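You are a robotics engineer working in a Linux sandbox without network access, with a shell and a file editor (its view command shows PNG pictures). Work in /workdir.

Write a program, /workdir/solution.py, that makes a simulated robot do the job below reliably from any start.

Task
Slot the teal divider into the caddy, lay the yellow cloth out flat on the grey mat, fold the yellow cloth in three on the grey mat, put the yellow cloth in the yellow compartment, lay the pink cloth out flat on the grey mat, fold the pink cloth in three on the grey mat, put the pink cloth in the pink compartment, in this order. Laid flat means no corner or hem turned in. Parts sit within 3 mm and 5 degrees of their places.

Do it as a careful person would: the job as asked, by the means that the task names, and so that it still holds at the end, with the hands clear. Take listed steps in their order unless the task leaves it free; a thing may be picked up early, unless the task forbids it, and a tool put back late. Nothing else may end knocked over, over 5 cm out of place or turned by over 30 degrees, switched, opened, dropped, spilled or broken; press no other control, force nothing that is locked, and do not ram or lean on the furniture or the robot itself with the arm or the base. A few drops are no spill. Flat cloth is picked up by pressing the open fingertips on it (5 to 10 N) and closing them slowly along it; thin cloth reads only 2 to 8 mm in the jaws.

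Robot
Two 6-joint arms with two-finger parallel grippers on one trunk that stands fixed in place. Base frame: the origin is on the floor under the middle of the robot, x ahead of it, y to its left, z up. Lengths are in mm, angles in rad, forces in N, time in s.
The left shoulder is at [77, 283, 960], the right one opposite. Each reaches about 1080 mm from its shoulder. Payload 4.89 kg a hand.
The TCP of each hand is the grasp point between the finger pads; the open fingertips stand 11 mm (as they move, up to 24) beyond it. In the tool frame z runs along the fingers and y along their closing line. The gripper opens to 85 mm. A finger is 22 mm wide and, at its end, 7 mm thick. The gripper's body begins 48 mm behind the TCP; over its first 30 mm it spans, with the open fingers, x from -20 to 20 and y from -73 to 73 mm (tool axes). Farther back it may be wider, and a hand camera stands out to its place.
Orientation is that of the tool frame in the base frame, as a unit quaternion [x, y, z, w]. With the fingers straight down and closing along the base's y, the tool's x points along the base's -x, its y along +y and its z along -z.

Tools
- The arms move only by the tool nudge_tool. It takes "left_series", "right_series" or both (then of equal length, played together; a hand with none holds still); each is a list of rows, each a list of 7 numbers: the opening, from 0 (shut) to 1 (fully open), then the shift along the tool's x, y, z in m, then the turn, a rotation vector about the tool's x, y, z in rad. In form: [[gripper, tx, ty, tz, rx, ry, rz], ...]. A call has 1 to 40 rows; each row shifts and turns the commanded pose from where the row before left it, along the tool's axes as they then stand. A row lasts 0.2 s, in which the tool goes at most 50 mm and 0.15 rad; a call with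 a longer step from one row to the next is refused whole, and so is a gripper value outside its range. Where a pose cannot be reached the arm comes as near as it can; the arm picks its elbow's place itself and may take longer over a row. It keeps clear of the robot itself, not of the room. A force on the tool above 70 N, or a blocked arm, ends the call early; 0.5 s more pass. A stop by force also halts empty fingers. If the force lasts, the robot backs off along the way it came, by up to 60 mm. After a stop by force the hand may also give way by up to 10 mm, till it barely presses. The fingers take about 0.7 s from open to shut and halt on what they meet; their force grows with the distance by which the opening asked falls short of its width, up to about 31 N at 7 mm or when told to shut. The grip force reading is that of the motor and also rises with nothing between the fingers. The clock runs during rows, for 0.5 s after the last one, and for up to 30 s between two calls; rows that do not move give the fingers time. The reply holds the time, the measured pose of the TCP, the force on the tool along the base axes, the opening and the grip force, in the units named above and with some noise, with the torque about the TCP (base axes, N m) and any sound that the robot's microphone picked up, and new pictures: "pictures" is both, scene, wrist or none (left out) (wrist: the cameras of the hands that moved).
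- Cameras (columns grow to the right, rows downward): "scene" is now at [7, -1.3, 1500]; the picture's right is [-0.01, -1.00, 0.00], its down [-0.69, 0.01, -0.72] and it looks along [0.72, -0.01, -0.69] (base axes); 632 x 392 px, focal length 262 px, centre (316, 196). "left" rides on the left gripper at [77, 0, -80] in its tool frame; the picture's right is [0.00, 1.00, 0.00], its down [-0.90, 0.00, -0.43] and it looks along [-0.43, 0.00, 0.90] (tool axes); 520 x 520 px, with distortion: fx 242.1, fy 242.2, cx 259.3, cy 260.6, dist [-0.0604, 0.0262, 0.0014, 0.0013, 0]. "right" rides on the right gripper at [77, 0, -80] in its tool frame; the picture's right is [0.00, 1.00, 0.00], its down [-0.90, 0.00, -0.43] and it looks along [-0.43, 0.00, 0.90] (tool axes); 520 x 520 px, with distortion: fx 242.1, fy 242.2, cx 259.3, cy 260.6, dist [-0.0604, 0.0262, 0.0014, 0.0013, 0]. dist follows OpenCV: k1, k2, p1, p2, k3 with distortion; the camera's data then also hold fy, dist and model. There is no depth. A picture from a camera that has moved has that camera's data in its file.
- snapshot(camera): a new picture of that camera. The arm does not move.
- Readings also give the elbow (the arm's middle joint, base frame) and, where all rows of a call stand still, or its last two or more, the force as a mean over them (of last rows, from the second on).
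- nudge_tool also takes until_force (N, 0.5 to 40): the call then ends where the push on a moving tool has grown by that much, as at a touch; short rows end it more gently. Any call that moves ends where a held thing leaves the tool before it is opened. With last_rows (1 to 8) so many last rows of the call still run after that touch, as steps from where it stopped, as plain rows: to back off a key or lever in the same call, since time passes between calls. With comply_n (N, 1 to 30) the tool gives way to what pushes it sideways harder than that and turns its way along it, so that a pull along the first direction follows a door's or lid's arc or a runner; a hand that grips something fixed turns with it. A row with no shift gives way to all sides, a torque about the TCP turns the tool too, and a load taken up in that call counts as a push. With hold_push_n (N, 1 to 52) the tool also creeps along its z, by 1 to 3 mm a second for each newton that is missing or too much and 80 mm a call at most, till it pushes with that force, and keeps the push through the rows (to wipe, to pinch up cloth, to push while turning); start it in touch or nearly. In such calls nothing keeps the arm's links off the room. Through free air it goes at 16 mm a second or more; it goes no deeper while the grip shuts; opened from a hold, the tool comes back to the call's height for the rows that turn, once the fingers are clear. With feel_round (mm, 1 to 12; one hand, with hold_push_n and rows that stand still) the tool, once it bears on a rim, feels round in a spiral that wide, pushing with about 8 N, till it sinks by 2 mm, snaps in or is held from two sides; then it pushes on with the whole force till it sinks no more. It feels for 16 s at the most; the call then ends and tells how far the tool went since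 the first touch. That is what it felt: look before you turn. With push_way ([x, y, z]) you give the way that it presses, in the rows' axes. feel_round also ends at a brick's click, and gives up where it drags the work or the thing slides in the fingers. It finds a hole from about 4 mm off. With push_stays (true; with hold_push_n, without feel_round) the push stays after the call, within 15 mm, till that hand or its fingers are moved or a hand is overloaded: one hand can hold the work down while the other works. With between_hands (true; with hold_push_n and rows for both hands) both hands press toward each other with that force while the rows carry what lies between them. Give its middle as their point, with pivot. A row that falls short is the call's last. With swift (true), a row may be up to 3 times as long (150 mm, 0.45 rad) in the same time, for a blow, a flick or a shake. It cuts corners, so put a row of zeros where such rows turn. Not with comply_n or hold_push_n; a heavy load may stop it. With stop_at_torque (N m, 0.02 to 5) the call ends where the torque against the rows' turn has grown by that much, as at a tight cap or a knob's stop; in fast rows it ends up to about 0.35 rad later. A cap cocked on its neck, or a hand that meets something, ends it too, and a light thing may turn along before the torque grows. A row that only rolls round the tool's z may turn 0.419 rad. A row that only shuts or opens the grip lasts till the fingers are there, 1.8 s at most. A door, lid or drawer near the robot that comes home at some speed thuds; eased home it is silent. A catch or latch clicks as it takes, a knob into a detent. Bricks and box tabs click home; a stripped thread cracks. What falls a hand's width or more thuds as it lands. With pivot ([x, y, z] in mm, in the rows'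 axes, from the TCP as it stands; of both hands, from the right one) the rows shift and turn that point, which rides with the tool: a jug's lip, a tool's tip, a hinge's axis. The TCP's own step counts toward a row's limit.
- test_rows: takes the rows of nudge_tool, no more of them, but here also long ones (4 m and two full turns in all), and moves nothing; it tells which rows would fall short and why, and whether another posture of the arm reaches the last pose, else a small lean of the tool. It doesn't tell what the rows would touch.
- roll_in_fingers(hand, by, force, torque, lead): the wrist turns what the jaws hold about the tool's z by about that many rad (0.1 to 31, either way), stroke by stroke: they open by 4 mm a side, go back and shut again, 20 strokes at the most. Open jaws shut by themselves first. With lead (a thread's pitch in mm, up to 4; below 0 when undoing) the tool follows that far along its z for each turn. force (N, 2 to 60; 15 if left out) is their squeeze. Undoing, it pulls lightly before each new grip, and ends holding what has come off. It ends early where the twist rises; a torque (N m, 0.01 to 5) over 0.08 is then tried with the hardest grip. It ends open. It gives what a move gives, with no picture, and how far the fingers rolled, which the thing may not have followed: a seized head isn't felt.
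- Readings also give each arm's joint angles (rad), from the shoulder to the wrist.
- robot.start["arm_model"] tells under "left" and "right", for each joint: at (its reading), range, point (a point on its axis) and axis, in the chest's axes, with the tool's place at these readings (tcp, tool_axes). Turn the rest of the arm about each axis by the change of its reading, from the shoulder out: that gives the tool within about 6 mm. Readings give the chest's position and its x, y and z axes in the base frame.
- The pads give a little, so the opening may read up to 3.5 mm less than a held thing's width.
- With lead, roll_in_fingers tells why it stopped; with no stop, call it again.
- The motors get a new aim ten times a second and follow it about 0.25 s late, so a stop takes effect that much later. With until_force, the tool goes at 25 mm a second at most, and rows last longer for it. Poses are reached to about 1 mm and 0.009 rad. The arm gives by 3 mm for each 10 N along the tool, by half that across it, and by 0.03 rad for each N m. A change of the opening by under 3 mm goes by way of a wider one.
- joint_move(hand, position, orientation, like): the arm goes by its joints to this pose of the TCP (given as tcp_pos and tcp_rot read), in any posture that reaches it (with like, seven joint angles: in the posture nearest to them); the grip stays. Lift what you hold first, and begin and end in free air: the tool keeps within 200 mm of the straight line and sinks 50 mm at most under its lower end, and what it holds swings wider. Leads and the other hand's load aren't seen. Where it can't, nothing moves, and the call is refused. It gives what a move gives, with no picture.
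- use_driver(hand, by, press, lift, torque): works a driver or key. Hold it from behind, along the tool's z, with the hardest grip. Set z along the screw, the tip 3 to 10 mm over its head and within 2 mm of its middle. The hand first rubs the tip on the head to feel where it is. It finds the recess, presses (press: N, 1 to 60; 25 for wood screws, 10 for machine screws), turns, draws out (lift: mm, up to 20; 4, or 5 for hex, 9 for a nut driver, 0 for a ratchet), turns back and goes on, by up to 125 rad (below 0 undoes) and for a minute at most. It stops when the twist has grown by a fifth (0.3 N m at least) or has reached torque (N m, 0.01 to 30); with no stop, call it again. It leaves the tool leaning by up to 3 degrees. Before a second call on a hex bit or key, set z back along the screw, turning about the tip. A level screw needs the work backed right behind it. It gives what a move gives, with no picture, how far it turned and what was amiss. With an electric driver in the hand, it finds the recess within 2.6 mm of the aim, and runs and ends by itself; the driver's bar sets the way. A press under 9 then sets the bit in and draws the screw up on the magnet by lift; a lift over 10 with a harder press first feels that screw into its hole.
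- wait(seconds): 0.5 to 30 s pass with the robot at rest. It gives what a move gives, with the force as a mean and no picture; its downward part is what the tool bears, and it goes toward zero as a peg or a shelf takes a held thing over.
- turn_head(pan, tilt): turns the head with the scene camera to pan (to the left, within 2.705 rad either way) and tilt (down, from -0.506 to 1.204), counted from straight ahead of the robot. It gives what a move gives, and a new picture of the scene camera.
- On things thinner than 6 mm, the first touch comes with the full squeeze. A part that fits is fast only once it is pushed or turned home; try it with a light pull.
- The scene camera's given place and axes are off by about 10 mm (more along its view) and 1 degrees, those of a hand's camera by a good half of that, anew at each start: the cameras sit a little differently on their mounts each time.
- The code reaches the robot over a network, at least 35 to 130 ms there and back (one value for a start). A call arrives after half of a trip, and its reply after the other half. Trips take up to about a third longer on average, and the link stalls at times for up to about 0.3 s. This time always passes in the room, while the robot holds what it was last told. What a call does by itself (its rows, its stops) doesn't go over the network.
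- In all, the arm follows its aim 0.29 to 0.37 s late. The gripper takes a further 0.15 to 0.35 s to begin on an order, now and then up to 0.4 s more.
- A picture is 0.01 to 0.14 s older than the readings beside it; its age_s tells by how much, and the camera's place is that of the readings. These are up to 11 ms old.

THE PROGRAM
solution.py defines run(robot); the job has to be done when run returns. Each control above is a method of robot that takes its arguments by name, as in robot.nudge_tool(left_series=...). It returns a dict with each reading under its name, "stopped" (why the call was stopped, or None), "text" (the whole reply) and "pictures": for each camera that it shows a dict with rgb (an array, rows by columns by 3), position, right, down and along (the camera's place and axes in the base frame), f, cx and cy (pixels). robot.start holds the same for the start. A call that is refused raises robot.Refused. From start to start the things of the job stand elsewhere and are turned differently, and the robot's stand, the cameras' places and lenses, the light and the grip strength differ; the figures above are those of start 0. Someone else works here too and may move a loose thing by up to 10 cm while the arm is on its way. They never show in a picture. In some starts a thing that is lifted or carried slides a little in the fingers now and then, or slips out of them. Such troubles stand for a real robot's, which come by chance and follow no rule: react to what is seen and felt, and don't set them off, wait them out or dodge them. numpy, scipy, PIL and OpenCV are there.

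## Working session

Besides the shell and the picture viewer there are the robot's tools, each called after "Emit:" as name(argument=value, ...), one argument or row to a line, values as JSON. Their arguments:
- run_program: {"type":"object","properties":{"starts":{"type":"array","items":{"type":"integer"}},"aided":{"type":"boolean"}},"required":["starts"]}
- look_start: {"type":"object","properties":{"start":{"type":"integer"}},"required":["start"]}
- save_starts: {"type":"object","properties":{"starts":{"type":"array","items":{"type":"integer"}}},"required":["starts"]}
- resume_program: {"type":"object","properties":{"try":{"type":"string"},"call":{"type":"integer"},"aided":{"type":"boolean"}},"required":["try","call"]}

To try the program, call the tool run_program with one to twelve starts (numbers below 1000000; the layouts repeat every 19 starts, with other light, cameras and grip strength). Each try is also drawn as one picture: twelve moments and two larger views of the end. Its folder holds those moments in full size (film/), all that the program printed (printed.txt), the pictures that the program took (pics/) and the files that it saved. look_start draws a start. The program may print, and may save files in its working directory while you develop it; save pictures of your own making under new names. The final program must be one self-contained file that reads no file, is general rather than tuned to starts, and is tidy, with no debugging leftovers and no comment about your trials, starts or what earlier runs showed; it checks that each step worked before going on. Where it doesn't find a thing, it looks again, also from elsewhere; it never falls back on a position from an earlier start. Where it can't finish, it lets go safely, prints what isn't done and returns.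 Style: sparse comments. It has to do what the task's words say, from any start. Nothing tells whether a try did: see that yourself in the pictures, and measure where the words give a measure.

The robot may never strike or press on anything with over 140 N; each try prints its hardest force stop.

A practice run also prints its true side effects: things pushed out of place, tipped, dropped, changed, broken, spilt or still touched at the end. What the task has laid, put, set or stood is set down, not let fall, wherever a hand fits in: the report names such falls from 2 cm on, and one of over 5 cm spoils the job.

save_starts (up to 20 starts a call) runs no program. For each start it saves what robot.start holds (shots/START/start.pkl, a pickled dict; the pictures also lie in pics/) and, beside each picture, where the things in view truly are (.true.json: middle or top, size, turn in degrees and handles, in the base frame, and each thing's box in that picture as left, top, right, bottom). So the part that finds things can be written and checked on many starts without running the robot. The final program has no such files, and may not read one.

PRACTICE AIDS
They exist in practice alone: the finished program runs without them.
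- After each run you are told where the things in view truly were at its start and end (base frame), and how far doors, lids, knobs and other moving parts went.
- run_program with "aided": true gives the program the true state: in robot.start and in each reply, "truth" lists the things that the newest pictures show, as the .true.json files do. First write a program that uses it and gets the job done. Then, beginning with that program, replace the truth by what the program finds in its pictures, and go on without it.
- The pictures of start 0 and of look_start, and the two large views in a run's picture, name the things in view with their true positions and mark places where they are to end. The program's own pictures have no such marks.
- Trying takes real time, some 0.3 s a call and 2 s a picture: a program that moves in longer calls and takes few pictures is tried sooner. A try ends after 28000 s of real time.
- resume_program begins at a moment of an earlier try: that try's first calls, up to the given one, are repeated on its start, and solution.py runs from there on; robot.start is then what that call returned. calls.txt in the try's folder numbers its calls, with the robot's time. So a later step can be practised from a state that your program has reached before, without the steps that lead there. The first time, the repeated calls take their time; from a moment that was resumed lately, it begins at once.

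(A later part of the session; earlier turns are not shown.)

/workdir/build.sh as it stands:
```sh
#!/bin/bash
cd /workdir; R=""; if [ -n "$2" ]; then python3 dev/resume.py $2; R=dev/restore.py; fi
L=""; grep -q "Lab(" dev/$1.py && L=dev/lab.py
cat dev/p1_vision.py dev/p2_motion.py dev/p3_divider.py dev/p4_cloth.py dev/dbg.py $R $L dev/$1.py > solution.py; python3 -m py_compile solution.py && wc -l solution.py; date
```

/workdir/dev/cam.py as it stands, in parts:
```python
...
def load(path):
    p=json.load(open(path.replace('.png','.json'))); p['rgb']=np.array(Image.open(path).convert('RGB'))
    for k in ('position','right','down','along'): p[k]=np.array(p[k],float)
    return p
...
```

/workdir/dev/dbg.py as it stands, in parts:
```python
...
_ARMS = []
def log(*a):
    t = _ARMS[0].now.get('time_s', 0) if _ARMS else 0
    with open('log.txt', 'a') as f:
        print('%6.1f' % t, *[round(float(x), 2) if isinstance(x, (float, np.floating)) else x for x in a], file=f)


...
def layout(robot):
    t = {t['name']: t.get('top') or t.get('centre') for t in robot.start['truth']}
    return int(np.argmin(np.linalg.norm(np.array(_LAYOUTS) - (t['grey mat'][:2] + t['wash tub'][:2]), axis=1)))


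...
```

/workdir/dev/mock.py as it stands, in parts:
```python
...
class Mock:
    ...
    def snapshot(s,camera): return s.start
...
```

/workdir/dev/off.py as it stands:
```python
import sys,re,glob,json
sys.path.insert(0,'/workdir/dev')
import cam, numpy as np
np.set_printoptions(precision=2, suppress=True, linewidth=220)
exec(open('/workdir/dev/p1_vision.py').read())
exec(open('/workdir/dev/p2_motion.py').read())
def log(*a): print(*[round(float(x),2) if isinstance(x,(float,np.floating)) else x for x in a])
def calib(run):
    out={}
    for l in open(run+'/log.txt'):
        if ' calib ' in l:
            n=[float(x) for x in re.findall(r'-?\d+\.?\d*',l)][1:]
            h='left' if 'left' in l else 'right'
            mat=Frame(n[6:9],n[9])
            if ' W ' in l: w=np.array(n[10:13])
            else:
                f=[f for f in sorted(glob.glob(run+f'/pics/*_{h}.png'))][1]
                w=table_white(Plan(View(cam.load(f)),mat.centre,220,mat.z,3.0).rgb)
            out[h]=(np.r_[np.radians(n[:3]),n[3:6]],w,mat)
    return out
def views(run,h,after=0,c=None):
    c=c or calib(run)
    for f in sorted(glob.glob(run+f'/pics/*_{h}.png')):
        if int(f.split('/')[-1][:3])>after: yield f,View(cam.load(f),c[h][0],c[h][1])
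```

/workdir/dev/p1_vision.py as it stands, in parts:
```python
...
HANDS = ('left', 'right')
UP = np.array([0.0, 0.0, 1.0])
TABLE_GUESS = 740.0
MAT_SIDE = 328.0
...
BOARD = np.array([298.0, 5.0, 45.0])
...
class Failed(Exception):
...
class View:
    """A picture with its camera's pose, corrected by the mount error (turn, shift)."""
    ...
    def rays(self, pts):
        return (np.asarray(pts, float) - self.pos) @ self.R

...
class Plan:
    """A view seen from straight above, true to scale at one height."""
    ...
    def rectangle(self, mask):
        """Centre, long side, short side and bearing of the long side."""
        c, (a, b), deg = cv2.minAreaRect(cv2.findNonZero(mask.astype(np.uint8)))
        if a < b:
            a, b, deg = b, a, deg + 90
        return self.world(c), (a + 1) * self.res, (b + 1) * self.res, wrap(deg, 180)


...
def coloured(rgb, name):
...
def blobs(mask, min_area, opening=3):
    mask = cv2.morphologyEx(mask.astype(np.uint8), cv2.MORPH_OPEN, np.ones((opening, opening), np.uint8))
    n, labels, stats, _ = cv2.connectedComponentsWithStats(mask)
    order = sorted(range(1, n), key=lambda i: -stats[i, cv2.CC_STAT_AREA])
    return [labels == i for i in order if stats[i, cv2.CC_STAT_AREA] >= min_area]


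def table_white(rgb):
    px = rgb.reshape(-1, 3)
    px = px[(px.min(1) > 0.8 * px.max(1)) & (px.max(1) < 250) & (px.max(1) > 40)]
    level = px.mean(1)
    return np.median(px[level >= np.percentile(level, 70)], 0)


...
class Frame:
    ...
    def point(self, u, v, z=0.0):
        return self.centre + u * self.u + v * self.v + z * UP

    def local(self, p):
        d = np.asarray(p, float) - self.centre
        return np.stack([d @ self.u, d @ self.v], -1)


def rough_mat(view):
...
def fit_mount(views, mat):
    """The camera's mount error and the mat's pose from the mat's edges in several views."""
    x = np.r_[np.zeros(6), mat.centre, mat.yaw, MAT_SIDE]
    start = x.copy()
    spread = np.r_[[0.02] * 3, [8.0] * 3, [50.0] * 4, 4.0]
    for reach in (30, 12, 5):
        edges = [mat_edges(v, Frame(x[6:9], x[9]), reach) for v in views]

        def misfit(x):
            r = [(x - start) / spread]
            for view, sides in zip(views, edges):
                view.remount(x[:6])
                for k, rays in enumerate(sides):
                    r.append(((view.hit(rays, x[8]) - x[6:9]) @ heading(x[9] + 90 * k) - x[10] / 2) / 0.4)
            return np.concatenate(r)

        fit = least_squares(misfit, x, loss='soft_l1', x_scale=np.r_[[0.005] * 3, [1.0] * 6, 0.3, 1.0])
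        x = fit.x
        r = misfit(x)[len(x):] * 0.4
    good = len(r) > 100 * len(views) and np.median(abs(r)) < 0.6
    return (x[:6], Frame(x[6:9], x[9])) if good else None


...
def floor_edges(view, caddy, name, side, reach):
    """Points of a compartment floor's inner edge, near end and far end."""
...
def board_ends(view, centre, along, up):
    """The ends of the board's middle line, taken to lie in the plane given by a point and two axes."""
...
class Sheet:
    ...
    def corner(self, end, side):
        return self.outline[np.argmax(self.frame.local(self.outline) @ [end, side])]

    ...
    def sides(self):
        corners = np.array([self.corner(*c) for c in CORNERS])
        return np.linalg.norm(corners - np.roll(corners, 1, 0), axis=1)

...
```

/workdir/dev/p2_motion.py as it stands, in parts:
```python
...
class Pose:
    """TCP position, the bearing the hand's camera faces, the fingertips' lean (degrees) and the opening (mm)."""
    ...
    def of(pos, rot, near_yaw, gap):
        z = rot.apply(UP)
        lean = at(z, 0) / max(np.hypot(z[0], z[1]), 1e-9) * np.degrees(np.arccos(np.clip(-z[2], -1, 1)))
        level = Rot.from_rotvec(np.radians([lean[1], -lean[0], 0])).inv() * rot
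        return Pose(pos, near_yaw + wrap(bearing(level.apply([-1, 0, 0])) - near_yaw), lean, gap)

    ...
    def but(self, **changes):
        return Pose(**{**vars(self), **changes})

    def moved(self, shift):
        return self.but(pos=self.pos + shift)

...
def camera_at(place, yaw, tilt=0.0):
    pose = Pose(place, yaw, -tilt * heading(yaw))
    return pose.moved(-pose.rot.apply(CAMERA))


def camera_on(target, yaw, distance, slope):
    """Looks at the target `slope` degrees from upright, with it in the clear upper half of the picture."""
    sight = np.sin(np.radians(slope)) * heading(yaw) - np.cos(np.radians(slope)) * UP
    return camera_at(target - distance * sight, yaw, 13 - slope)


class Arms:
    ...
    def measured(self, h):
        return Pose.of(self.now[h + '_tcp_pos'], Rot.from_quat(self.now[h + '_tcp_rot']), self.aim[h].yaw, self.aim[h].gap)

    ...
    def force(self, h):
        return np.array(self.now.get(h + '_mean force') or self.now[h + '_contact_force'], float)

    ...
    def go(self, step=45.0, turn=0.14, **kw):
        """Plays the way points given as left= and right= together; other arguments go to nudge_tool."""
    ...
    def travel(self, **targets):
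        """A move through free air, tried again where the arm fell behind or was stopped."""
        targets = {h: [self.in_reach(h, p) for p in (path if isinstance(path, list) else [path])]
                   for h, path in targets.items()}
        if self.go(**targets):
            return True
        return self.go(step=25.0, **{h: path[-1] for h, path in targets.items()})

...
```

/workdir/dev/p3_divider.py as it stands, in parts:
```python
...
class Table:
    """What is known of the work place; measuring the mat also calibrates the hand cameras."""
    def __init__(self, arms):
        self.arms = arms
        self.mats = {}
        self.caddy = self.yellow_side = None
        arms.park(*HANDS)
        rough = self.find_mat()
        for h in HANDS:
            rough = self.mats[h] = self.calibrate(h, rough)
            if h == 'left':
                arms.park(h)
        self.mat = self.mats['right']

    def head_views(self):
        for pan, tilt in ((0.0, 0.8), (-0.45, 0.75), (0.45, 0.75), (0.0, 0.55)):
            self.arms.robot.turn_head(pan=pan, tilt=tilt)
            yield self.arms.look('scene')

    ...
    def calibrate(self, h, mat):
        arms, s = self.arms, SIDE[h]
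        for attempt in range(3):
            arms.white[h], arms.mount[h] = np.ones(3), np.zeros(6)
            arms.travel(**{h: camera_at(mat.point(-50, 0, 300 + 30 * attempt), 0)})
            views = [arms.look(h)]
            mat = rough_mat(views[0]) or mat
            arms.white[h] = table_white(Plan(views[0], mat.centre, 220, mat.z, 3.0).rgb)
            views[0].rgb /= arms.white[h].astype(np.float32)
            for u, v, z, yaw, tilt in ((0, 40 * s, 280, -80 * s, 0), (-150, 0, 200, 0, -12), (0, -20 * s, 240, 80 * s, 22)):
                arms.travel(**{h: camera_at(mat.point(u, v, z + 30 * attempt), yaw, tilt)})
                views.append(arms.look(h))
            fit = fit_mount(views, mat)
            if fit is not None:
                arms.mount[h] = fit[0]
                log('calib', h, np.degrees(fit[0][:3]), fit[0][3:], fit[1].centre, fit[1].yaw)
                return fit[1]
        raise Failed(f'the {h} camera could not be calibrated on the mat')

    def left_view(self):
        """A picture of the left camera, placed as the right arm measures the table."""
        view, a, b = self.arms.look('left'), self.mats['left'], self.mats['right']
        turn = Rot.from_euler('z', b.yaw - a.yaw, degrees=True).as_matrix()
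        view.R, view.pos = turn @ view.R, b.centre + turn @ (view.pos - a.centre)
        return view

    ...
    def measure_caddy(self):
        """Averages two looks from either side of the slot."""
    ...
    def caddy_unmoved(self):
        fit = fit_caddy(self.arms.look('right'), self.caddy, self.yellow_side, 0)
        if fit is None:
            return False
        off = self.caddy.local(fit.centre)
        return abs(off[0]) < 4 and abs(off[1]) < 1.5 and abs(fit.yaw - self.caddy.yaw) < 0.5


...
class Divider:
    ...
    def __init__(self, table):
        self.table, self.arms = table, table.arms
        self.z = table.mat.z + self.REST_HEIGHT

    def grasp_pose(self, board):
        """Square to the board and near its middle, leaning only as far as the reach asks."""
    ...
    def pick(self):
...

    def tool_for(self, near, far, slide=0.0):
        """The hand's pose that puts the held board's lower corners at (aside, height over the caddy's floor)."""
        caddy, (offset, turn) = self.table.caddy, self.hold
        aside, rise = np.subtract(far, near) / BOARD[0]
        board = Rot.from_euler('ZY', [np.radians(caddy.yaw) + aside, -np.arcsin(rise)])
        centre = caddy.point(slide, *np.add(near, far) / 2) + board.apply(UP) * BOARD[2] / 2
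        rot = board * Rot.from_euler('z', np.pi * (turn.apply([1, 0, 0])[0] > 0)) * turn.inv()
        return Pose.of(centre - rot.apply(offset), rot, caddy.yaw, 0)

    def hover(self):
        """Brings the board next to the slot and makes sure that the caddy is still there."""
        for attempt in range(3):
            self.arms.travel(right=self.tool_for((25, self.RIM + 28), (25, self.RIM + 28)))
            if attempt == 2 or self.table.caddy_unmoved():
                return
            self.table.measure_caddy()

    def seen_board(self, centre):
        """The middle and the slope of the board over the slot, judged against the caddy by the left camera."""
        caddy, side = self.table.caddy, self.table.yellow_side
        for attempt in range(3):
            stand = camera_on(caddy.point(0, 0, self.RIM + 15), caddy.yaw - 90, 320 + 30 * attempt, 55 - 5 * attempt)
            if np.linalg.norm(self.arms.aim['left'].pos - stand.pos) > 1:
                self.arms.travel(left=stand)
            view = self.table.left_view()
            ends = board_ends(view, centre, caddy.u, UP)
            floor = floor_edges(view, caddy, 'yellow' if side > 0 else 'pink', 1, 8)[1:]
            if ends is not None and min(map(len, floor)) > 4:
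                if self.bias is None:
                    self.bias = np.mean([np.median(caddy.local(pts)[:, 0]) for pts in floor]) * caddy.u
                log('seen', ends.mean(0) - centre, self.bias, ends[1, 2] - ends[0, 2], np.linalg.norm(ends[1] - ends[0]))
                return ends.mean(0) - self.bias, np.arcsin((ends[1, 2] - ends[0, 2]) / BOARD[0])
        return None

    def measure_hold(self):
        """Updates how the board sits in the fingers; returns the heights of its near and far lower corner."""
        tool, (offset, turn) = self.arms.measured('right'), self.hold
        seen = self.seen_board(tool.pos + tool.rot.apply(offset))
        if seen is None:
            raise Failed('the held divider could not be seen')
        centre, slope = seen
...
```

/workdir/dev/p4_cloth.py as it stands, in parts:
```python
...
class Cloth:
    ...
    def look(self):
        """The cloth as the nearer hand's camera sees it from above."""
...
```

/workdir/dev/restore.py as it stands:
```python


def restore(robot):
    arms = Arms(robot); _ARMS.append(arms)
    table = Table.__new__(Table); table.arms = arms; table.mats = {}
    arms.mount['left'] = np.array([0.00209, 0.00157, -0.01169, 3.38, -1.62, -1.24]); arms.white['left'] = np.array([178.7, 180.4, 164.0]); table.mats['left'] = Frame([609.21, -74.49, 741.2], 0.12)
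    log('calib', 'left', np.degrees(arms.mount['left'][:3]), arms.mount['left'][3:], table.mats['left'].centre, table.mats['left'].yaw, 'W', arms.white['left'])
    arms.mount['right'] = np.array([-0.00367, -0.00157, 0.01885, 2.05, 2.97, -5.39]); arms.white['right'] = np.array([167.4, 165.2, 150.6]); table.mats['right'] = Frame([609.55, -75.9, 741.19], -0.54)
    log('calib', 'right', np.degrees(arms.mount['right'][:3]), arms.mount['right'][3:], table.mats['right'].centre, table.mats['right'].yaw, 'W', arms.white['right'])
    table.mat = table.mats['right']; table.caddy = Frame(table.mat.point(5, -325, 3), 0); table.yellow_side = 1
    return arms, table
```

View /workdir/v/a.png

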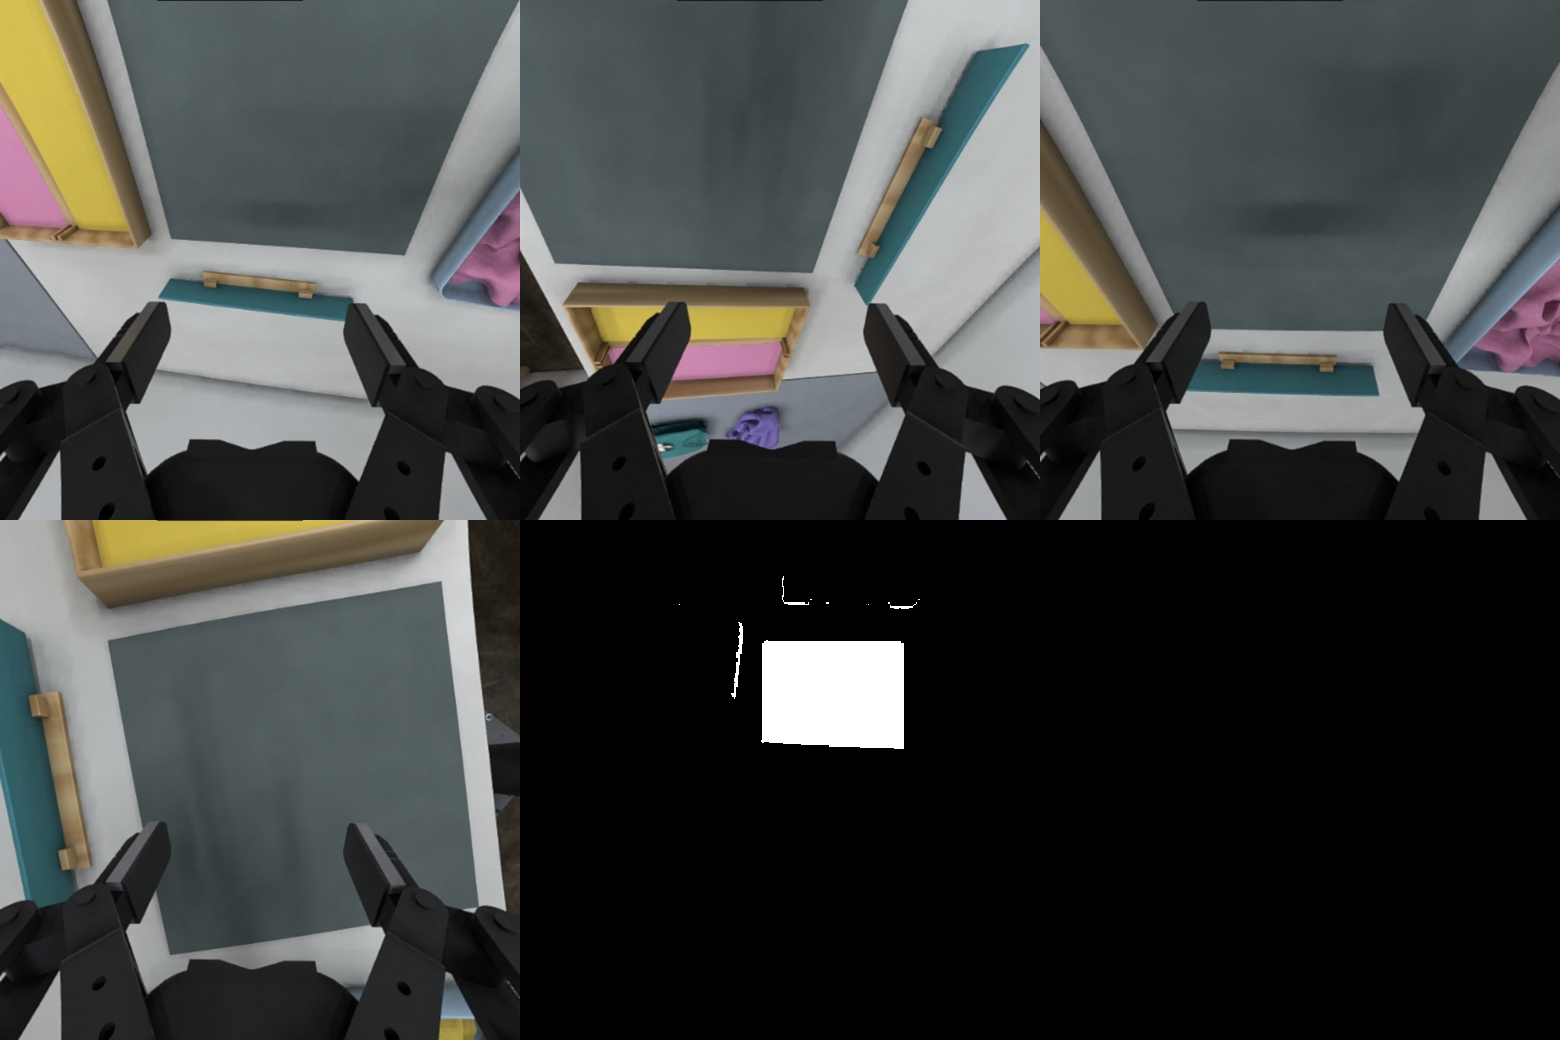

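```bash
cd /workdir; cat > /tmp/t.py <<'E'
exec(open('/workdir/dev/off.py').read())
import glob
run='runs/021_start40'
v=View(cam.load(run+'/pics/003_scene.png'))
plan = Plan(v, (750, 0), np.array([450, 600]), TABLE_GUESS, 3.0)
rgb = cv2.blur(plan.rgb, (3, 3)) / table_white(plan.rgb)
for b in blobs(coloured(rgb,'mat'),3000,7): print(plan.rectangle(b))
a=cv2.resize(np.clip(rgb*200,0,255).astype(np.uint8).transpose(1,0,2)[::-1,::-1,::-1].copy(),None,fx=2,fy=2)
mk=cv2.resize(coloured(rgb,'mat').astype(np.uint8).T[::-1,::-1]*255,None,fx=2,fy=2,interpolation=cv2.INTER_NEAREST)
cv2.imwrite('v/a.png',np.hstack([a,np.dstack([mk]*3)]))
for d in sorted(glob.glob('runs/02[01]_start*')):
    m=rough_mat(View(cam.load(d+'/pics/003_scene.png')))
    c=calib(d)['right'][2]
    print(d, m and (m.centre-c.centre, round(m.yaw,1)))
E
python3 /tmp/t.py
```

```text
(array([ 798., -126.,  740.]), 345.0, 339.0, 0.0)Traceback (most recent call last):
  File "/tmp/t.py", line 12, in <module>
    m=rough_mat(View(cam.load(d+'/pics/003_scene.png')))
                     ~~~~~~~~^^^^^^^^^^^^^^^^^^^^^^^^^
  File "/workdir/dev/cam.py", line 4, in load
    p=json.load(open(path.replace('.png','.json'))); p['rgb']=np.array(Image.open(path).convert('RGB'))
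                ~~~~^^^^^^^^^^^^^^^^^^^^^^^^^^^^^^
FileNotFoundError: [Errno 2] No such file or directory: 'runs/020_start19/pics/003_scene.json'
```

View /workdir/v/a.png

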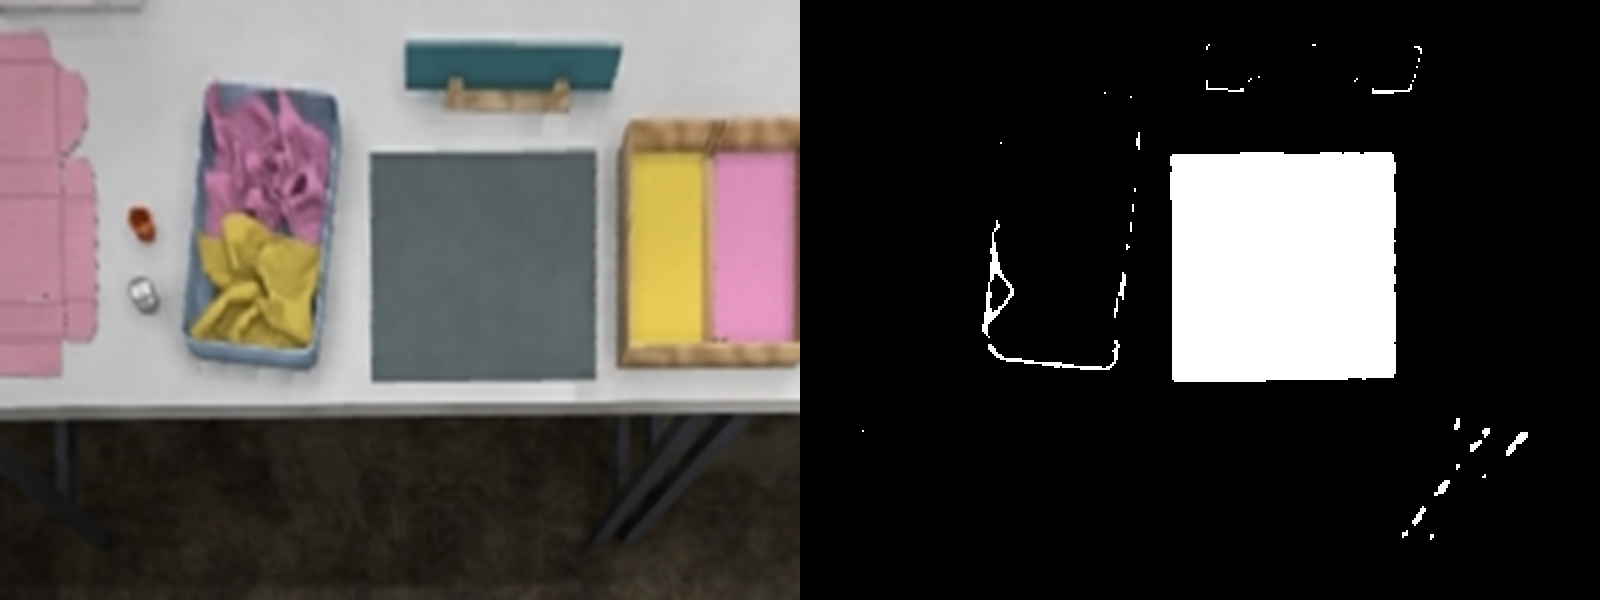

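```bash
cd /workdir; for d in runs/02[01]_start*; do echo "$d: $(grep -E ' (seen|far|wall|near|down|seated) ' $d/log.txt | sed -E 's/^ *[0-9.]+ //' | awk '/^seen/{gsub(/[\[\]]/," "); printf "(%s b%s) ",$2,$5; next}{printf "%s | ",$0}' | tr -s ' ')"; done | cut -c1-420; sed -n 1,12p runs/021_start44/calls.txt | cut -c1-200
```

```text
runs/020_start19: 
runs/020_start21: 
runs/020_start23: (-1.39 b-0.37) (-0.33 b-0.37) far [17.64 -9.92] [ 0.5 0.4 -0.4] [0.02, -0.01, 0.03] | wall [-3.5 -0.1 -0.5] [0.02, 0.02, 0.01] | (-0.11 b-0.37) near [-10.62 -16.08] [ 3.5 -1.2 0.7] [-0.03, 0.04, 0.0] | stopped: stopped in row 8 (right hand): the force on the tool changed by as much as was asked; the commanded pose now lies on the row's line, as far along as the tool got | down [-0.49 0.35 -0.86] [ 1
runs/020_start24: 
runs/020_start25: 
runs/020_start26: 
runs/020_start31: (3.96 b1.79) (1.37 b1.79) far [14.54 -9.89] [ 0.6 0.7 -0.6] [-0.03, 0.01, 0.0] | wall [-0.7 0.6 0.1] [-0.01, 0.04, -0.01] | (1.61 b1.79) near [-13.69 -16.13] [ 0.5 -0.4 -1.5] [0.0, 0.02, -0.03] | stopped: stopped in row 8 (right hand): the force on the tool changed by as much as was asked; the commanded pose now lies on the row's line, as far along as the tool got | down [-1.84 -0.47 -0.32] [5.52 0.
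runs/020_start33: 
runs/021_start38: (4.78 b3.29) (2.64 b3.29) far [13.43 -9.68] [ 1.4 -0.7 -1.1] [-0.01, 0.01, -0.09] | wall [-4.5 -0.4 -0.3] [-0.05, -0.02, -0.1] | (3.5 b3.29) near [-12.02 -16.48] [ 3.6 -0.7 0.9] [-0.04, 0.01, -0.11] | stopped: stopped in row 8 (right hand): the force on the tool changed by as much as was asked; the commanded pose now lies on the row's line, as far along as the tool got | down [-1.13 1.85 -1.14] [0.8
runs/021_start39: (-0.45 b0.32) (0.58 b0.32) far [ 16.81 -11.07] [ 0.2 -0.2 -0.9] [-0.02, 0.01, 0.01] | wall [-2.4 -0.6 0.1] [0.01, 0.0, 0.0] | (0.47 b0.32) near [-12. -14.5] [ 2.3 0.1 -0.5] [-0.02, 0.05, -0.03] | stopped: stopped in row 8 (right hand): the force on the tool changed by as much as was asked; the commanded pose now lies on the row's line, as far along as the tool got | down [-1.3 0.86 -0.65] [0.2 0.19 
runs/021_start40: 
runs/021_start42: (-0.15 b-1.59) (-2.53 b-1.59) far [ 14.98 -10.73] [-0.4 -0.2 0.3] [0.04, 0.03, 0.08] | wall [-2.8 1.1 1.2] [0.05, -0.06, 0.04] | (-0.81 b-1.59) near [-12.12 -16.58] [ 1.1 0.6 -0.5] [0.01, -0.02, -0.03] | stopped: stopped in row 8 (right hand): the force on the tool changed by as much as was asked; the commanded pose now lies on the row's line, as far along as the tool got | down [-2.02 1.74 0.47] [0
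runs/021_start43: (1.72 b-0.45) (-1.04 b-0.45) far [ 15.04 -11.71] [ 0.1 -0.3 -0.2] [-0.04, 0.0, 0.0] | wall [-3.6 -0.5 0.7] [0.01, -0.03, -0.05] | (-0.33 b-0.45) near [-12.92 -16.7 ] [ 0.7 -0.2 -0.7] [-0.01, 0.02, 0.01] | stopped: stopped in row 8 (right hand): the force on the tool changed by as much as was asked; the commanded pose now lies on the row's line, as far along as the tool got | down [ 1.59 0.98 -1.48] 
runs/021_start44: (-0.48 b-1.73) (-1.91 b-1.73) far [18.75 -9.3 ] [ 0.4 0. -0.5] [-0.02, 0.05, -0.02] | wall [-3.3 0.6 1. ] [-0.02, -0.03, -0.05] | (-0.92 b-1.73) near [ -1.07 -19.58] [0.1 0.1 3.5] [0.01, 0.58, -0.03] | (-1.77 b2.37) (1.96 b2.37) far [6.45 0.86] [1. 0. 3.4] [0.03, -0.56, 0.02] | (2.09 b2.15) (1.28 b2.15) far [5.96 1.26] [-1.3 -0.2 2.2] [0.0, -0.5, 0.0] | stopped: stopped in row 2 (right hand): the fo
runs/021_start45: (0.28 b0.86) (1.46 b0.86) far [20.27 -8.99] [ 0. 0. -1.3] [0.0, -0.02, 0.03] | wall [-2.7 0.2 1.7] [0.02, -0.01, 0.0] | (0.47 b0.86) near [-11.15 -12.7 ] [ 0. -0.3 -0.5] [0.01, -0.02, 0.04] | stopped: stopped in row 8 (right hand): the force on the tool changed by as much as was asked; the commanded pose now lies on the row's line, as far along as the tool got | down [ 3.46 -0.45 0.08] [-0.39 0.26 1
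runs/021_start50: (-3.28 b-1.46) (-0.95 b-1.46) far [ 14.74 -13.64] [ 0.1 1.2 -0.3] [0.06, -0.07, 0.12] | wall [-2.1 -0.4 -1. ] [0.01, 0.09, 0.01] | (-1.83 b-1.46) near [-14.79 -17.03] [-0.5 -0.6 0.1] [0.0, 0.02, 0.04] | stopped: stopped in row 8 (right hand): the force on the tool changed by as much as was asked; the commanded pose now lies on the row's line, as far along as the tool got | down [-1.46 -0.1 0.57] [2.
runs/021_start51: (1.41 b-0.36) (-1.85 b-0.36) far [ 14.07 -10.87] [-0.3 -1.1 -0.9] [-0.06, 0.01, -0.14] | wall [-3.7 -0.4 1.3] [-0.02, -0.04, -0.03] | (0.6 b-0.36) near [-10.91 -16.89] [ 0.3 0.9 -0.6] [-0.05, 0.01, -0.04] | stopped: stopped in row 8 (right hand): the force on the tool changed by as much as was asked; the commanded pose now lies on the row's line, as far along as the tool got | down [-1.94 0.8 -0.48]
runs/021_start52: (0.97 b-1.02) (-1.91 b-1.02) far [19.45 -6.22] [-0.1 -0.7 -0.6] [-0.01, 0.01, -0.1] | wall [-3.1 -0.3 -0.1] [-0.04, 0.04, -0.06] | (-0.8 b-1.02) near [ -9.02 -12.24] [ 0.5 -0.7 -0.8] [-0.02, -0.01, -0.01] | down [ 3.18 0.55 -2.39] [ 0.34 -0.01 10.18] [0.0, 0.44, 0.02] | (1.82 b-1.02) (1.8 b-1.02) seated True | stopped: stopped in row 8 (left hand): the force on the tool changed by as much as was ask
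runs/021_start54: (1.78 b1.46) (1.04 b1.46) far [ 14.59 -10.76] [ 0.1 -0.5 -0.5] [-0.03, -0.07, -0.08] | wall [-2.8 0.6 0.7] [-0.03, 0.1, -0.08] | (1.58 b1.46) near [-12.66 -15.52] [ 0.6 0.2 -0.5] [0.0, -0.02, -0.01] | stopped: stopped in row 8 (right hand): the force on the tool changed by as much as was asked; the commanded pose now lies on the row's line, as far along as the tool got | down [-1.82 0.47 -0.59] [ 0.
runs/021_start55: (1.88 b0.65) (0.89 b0.65) far [18.77 -7.46] [ 0.1 -0.4 -0.8] [-0.01, -0.02, 0.0] | wall [-2. -0.6 -0.6] [0.01, 0.04, 0.02] | (0.34 b0.65) near [ -0.62 -20.37] [-1.1 0.6 1.2] [-0.01, 0.42, -0.06] | (1.26 b2.31) (2.29 b2.31) far [19.96 -6.64] [ 0.5 -0.3 -1. ] [0.02, -0.02, 0.02] | wall [0. 0.3 0.2] [-0.02, -0.01, 0.0] | (2.2 b2.31) near [ -0.66 -19.19] [0.8 1.1 2. ] [0.05, 0.4, -0.09] | (3.15 b2.32) (
1 1.8 s nudge_tool
2 3.0 s turn_head
3 3.1 s snapshot
4 6.5 s nudge_tool
5 6.6 s snapshot
6 9.6 s nudge_tool
7 9.7 s snapshot
8 12.7 s nudge_tool
9 12.9 s snapshot
10 15.9 s nudge_tool
11 16.0 s snapshot
12 19.7 s nudge_toolgrep: runs/020_start19/log.txt: No such file or directory
grep: runs/020_start21/log.txt: No such file or directory
grep: runs/020_start24/log.txt: No such file or directory
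grep: runs/020_start25/log.txt: No such file or directory
grep: runs/020_start26/log.txt: No such file or directory
grep: runs/020_start33/log.txt: No such file or directory
```

```bash
cd /workdir; cp dev/p3_divider.py dev/p3_021.py; cp dev/p4_cloth.py dev/p4_021.py; python3 - <<'E'
import re
p='dev/p1_vision.py'; s=open(p).read()
s=s.replace("""    good = len(r) > 100 * len(views) and np.median(abs(r)) < 0.6
""","""    good = (len(r) > 100 * len(views) and np.median(abs(r)) < 0.6 and abs(x[10] - MAT_SIDE) < 5
            and all(sum(len(sides[k]) for sides in edges) > 50 for k in range(4)))
""")
open(p,'w').write(s)
p='dev/p3_divider.py'; s=open(p).read()
s=s.replace("""        self.mat = self.mats['right']

""","""        self.mat = self.mats['right']
        self.calibrate_head()

""")
s=s.replace("""            arms.travel(**{h: camera_at(mat.point(-50, 0, 300 + 30 * attempt), 0)})
            views = [arms.look(h)]
            mat = rough_mat(views[0]) or mat
""","""            arms.travel(**{h: camera_at(mat.point(-105, 0, 310 + 30 * attempt), 0)})
            views = [arms.look(h)]
            mat = rough_mat(views[0]) or mat
""")
s=s.replace("""    def left_view(self):""","""    def calibrate_head(self):
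        view = next(self.head_views())
        seen = rough_mat(view)
        if seen is not None:
            self.arms.mount['scene'][:3] = Rot.align_vectors([view.rays(self.mat.centre)], [view.rays(seen.centre)])[0].as_rotvec()

    def left_view(self):""")
a=s.index("    def tool_for(self"); 
s=s[:a]+'''    def tool_for(self, near, far, slide=0.0):
        """The hand's aim that puts the held board's lower corners at (aside, height over the caddy's floor)."""
        caddy, (offset, turn), (lag, sag) = self.table.caddy, self.hold, self.lag
        aside, rise = np.subtract(far, near) / BOARD[0]
        board = Rot.from_euler('ZY', [np.radians(caddy.yaw) + aside, -np.arcsin(rise)])
        centre = caddy.point(slide, *np.add(near, far) / 2) + board.apply(UP) * BOARD[2] / 2
        rot = board * Rot.from_euler('z', np.pi * (turn.apply([1, 0, 0])[0] > 0)) * turn.inv()
        return Pose.of(centre - rot.apply(offset) + lag, sag * rot, caddy.yaw, 0)

    def hover(self):
        """Brings the board next to the slot and makes sure that the caddy is still there."""
        for attempt in range(3):
            self.arms.travel(right=self.tool_for((25, self.RIM + 28), (25, self.RIM + 28)))
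            if attempt == 2 or self.table.caddy_unmoved():
                return
            self.table.measure_caddy()

    def seen_board(self, centre):
        """The middle and the slope of the board over the slot, judged against the caddy by the left camera."""
        caddy, side = self.table.caddy, self.table.yellow_side
        for attempt in range(3):
            stand = camera_on(caddy.point(0, 0, self.RIM + 15), caddy.yaw - 90, 320 + 30 * attempt, 55 - 5 * attempt)
            if np.linalg.norm(self.arms.aim['left'].pos - stand.pos) > 1:
                self.arms.travel(left=stand)
            view = self.table.left_view()
            ends = board_ends(view, centre, caddy.u, UP)
            floor = floor_edges(view, caddy, 'yellow' if side > 0 else 'pink', 1, 8)[1:]
            if ends is not None and (self.bias is not None or min(map(len, floor)) > 4):
                if self.bias is None:
                    self.bias = np.mean([np.median(caddy.local(pts)[:, 0]) for pts in floor]) * caddy.u
                log('seen', ends.mean(0) - centre, self.bias, ends[1, 2] - ends[0, 2], np.linalg.norm(ends[1] - ends[0]))
                return ends.mean(0) - self.bias, np.arcsin((ends[1, 2] - ends[0, 2]) / BOARD[0])
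        return None

    def measure_hold(self):
        """Updates how the board sits in the fingers; returns the heights of its near and far lower corner."""
        tool, (offset, turn) = self.arms.measured('right'), self.hold
        seen = self.seen_board(tool.pos + tool.rot.apply(offset))
        if seen is None:
            raise Failed('the held divider could not be seen')
        centre, slope = seen
        along = (tool.rot * turn).apply([1, 0, 0])
        slipped = slope - np.arcsin(along[2] * np.sign(along @ self.table.caddy.u))
        turn = tool.rot.inv() * Rot.from_rotvec(-slipped * self.table.caddy.v) * tool.rot * turn
        self.hold = tool.rot.inv().apply(centre - tool.pos) * [1, 0, 1], turn
        state(self)
        return centre[2] - self.table.caddy.z - BOARD[2] / 2 + np.array([-0.5, 0.5]) * slope * BOARD[0]

    def sweep(self, width):
        """Places (aside, height) for a lower corner that feels from side to side for its slot as it sinks."""
        t = np.linspace(0, 1, 39)
        aside = width * np.sin(6 * np.pi * t) * np.interp(t, [0, 0.1, 0.75, 1], [0.6, 1, 1, 0.3])
        return np.c_[aside, self.RIM + np.interp(t, [0, 0.75, 1], [1.5, -3.5, -8])]

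    def enter(self, width):
        """Feels the far end into its ribs, then the near end while the far one bears against the caddy's wall."""
        arms, rim = self.arms, self.RIM
        arms.go(right=[self.tool_for((0, rim + 24), (0, rim + 14), -3)] * 3, step=20)
        aim, tool = arms.aim['right'], arms.measured('right')
        self.lag = aim.pos - tool.pos, aim.rot * tool.rot.inv()
        self.bias, self.slide = None, 2.5
        self.measure_hold()
        arms.go(right=[self.tool_for((0, rim + 10), far, -3) for far in self.sweep(width)])
        heights = self.measure_hold()
        log('far', heights - rim, arms.force('right'), arms.now['right_ft_torque'])
        for width in (2.0, 3.0, 4.0):
            if heights[1] > rim - 3.5:
                return False
            arms.go(right=self.tool_for((0, rim + 6), (0, rim - 8), self.slide), step=2)
            log('wall', arms.force('right'), arms.now['right_ft_torque'])
            state(self)
            slides = self.slide + np.linspace(0, 1.5, 39)
            arms.go(right=[self.tool_for(near, (0, rim - 8), slide) for near, slide in zip(self.sweep(width), slides)])
            self.slide = slides[-1]
            heights = self.measure_hold()
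            log('near', heights - rim, arms.force('right'), arms.now['right_ft_torque'])
            if heights.max() < rim - 3.5:
                return True
        return False

    def press_home(self):
        """Presses the board down, and lets go if it then stands level on the caddy's floor."""
        arms = self.arms
        arms.go(right=[self.tool_for((0, z), (0, z), self.slide - 1) for z in (14, -6)], step=4, until_force=6)
        level = arms.aim['right']
        arms.go(right=[level] * 6, hold_push_n=12)
        log('down', arms.measured('right').pos - self.tool_for((0, 0), (0, 0)).pos, arms.force('right'), arms.now['right_ft_torque'])
        arms.go(right=level)
        if not self.seated():
            return False
        arms.holding['right'] = None
        arms.go(right=level.but(gap=30))
        arms.go(right=level.but(gap=30).moved(80 * UP))
        return True

    def seated(self):
        place = self.table.caddy.point(self.slide, 0, BOARD[2] / 2)
        seen = self.seen_board(place)
        log('seated?', seen and (seen[0] - place, seen[1]))
        state(self)
        return seen is not None and abs(seen[0] - place)[2] < 5 and abs(seen[1]) < 0.02

    def slot_in(self):
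        self.table.measure_caddy()
        self.pick()
        for attempt in range(4):
            self.hover()
            if self.enter(2.5 + 0.7 * attempt) and self.press_home():
                log('seated', self.seated())
                return
            self.arms.go(right=self.arms.aim['right'].moved(45 * UP), step=12)
        raise Failed('the divider did not go into its slot')
'''
s=s.replace("""        self.z = table.mat.z + self.REST_HEIGHT
""","""        self.z = table.mat.z + self.REST_HEIGHT
        self.lag = np.zeros(3), Rot.identity()  # of the hand behind its aim
""")
open(p,'w').write(s)
E
cat >> dev/dbg.py <<'E'


def state(div):
    arms = div.arms
    aim, tool = arms.aim['right'], arms.measured('right')
    t = {t['name']: t for t in arms.robot.snapshot(camera='left').get('truth') or []}
    out = []
    for k, v in t.items():
        if 'divider' in k or 'caddy' in k:
            out.append((k[:12], div.table.caddy.local(v.get('centre') or v.get('top')).round(1).tolist(), round((v.get('centre') or v.get('top'))[2], 1), v.get('turn_deg', v.get('yaw_deg'))))
    log('    lag', aim.pos - tool.pos, (aim.rot * tool.rot.inv()).as_rotvec() * 150, out)
E
python3 -c "
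import json;[print(t) for t in json.load(open('shots/0/pics/000_scene.true.json')) if 'divider' in t['name'] or 'caddy' in t['name'] or 'compart' in t['name']]" 2>&1 | cut -c1-600; ls shots/0 shots/0/pics
```

```text
Traceback (most recent call last):
  File "<string>", line 2, in <module>
    import json;[print(t) for t in json.load(open('shots/0/pics/000_scene.true.json')) if 'divider' in t['name'] or 'caddy' in t['name'] or 'compart' in t['name']]
                                                                                                       ~^^^^^^^^
TypeError: string indices must be integers, not 'str'
shots/0:
pics
start.pkl

shots/0/pics:
000_left.json
000_left.png
000_left.true.json
000_right.json
000_right.png
000_right.true.json
000_scene.json
000_scene.png
000_scene.true.json
```

```bash
cd /workdir; python3 -c "
import json;d=json.load(open('shots/0/pics/000_scene.true.json')); print({k:(v if not isinstance(v,list) else len(v)) for k,v in d.items()})
for k,v in d.items():
  if isinstance(v,list):
    for t in v: print(t)" | cut -c1-420
```

```text
{'time_s': 0.0, 'things': 13}
{'name': 'caddy divider', 'centre': [1021.0, -112.0, 768.0], 'size': [298.0, 5.0, 45.0], 'yaw': -69.0, 'tilt': 0, 'foot_top_z': [746.0, 791.0], 'box': [308, 145, 367, 167]}
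{'name': 'yellow cloth', 'centre': [703.0, 300.0, 756.0], 'corners': [[799.0, 220.0, 758.0], [777.0, 402.0, 763.0], [617.0, 388.0, 745.0], [636.0, 207.0, 745.0]], 'top_z': 789.0, 'box': [207, 188, 260, 223]}
{'name': 'grey mat', 'top': [760.0, -25.0, 742.0], 'size': [326.0, 326.0], 'yaw': -90.0}
{'name': 'yellow compartment', 'top': [765.0, -285.0, 745.0], 'size': [120.0, 294.0], 'yaw': -90.0}
{'name': 'pink cloth', 'centre': [877.0, 318.0, 757.0], 'corners': [[973.0, 267.0, 745.0], [960.0, 409.0, 756.0], [780.0, 400.0, 745.0], [800.0, 233.0, 745.0]], 'top_z': 787.0, 'box': [216, 162, 261, 195]}
{'name': 'pink compartment', 'top': [765.0, -415.0, 745.0], 'size': [120.0, 294.0], 'yaw': -90.0}
{'name': 'tin', 'centre': [715.0, 470.0, 749.0], 'size': [38.0, 38.0, 19.0], 'yaw': -78.0, 'tilt': 0, 'foot_top_z': [740.0, 759.0], 'box': [187, 201, 199, 211]}
{'name': 'wash tub', 'centre': [792.0, 311.0, 757.0], 'size': [190.0, 360.0, 35.0], 'yaw': -85.0, 'tilt': 0, 'foot_top_z': [740.0, 775.0], 'box': [204, 161, 264, 229]}
{'name': 'ring cutter', 'centre': [815.0, 470.0, 750.0], 'size': [36.0, 36.0, 20.0], 'yaw': -90.0, 'tilt': 0, 'foot_top_z': [740.0, 760.0], 'box': [196, 184, 205, 193]}
{'name': 'pink box right front ear', 'centre': [689.0, 568.0, 741.0], 'handles': [[666.0, 573.0, 741.0]], 'moves': 'turns', 'axis': [0.0, 1.0, 0.0], 'pivot': [718.0, 568.0, 741.0], 'now': -0.0, 'shut_open': [90.0, 0.0], 'box': [156, 207, 175, 219]}
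{'name': 'pink box right side', 'centre': [791.0, 568.0, 741.0], 'moves': 'turns', 'axis': [-1.0, 0.0, 0.0], 'pivot': [791.0, 593.0, 741.0], 'now': 0.0, 'shut_open': [90.0, 0.0], 'box': [162, 182, 188, 207]}
{'name': 'cloth caddy', 'centre': [765.0, -350.0, 760.0], 'size': [260.0, 310.0, 40.0], 'yaw': -90.0, 'tilt': 0, 'foot_top_z': [740.0, 780.0], 'box': [364, 168, 450, 229]}
{'name': 'pink box right back ear', 'centre': [893.0, 568.0, 741.0], 'handles': [[914.0, 573.0, 741.0]], 'moves': 'turns', 'axis': [0.0, -1.0, 0.0], 'pivot': [865.0, 568.0, 741.0], 'now': 0.0, 'shut_open': [90.0, 0.0], 'box': [178, 174, 191, 182]}
```

```bash
cd /workdir; sed -i "s/v.get('turn_deg', v.get('yaw_deg'))/v.get('yaw')/" dev/dbg.py; cat > dev/e17.py <<'E'

def run(robot):
    arms = Arms(robot); _ARMS.append(arms)
    log('VARIANT', layout(robot))
    table = Table(arms)
    log('head', np.degrees(arms.mount['scene'][:3]))
    try:
        Divider(table).slot_in()
    except (Failed, Slipped) as e:
        log('FAILED', repr(e))
        arms.rise(HANDS, 950)
        for c in ('scene', 'left', 'right'):
            arms.look(c)
E
./build.sh e17
```

```text
1396 solution.py
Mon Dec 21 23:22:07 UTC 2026
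```

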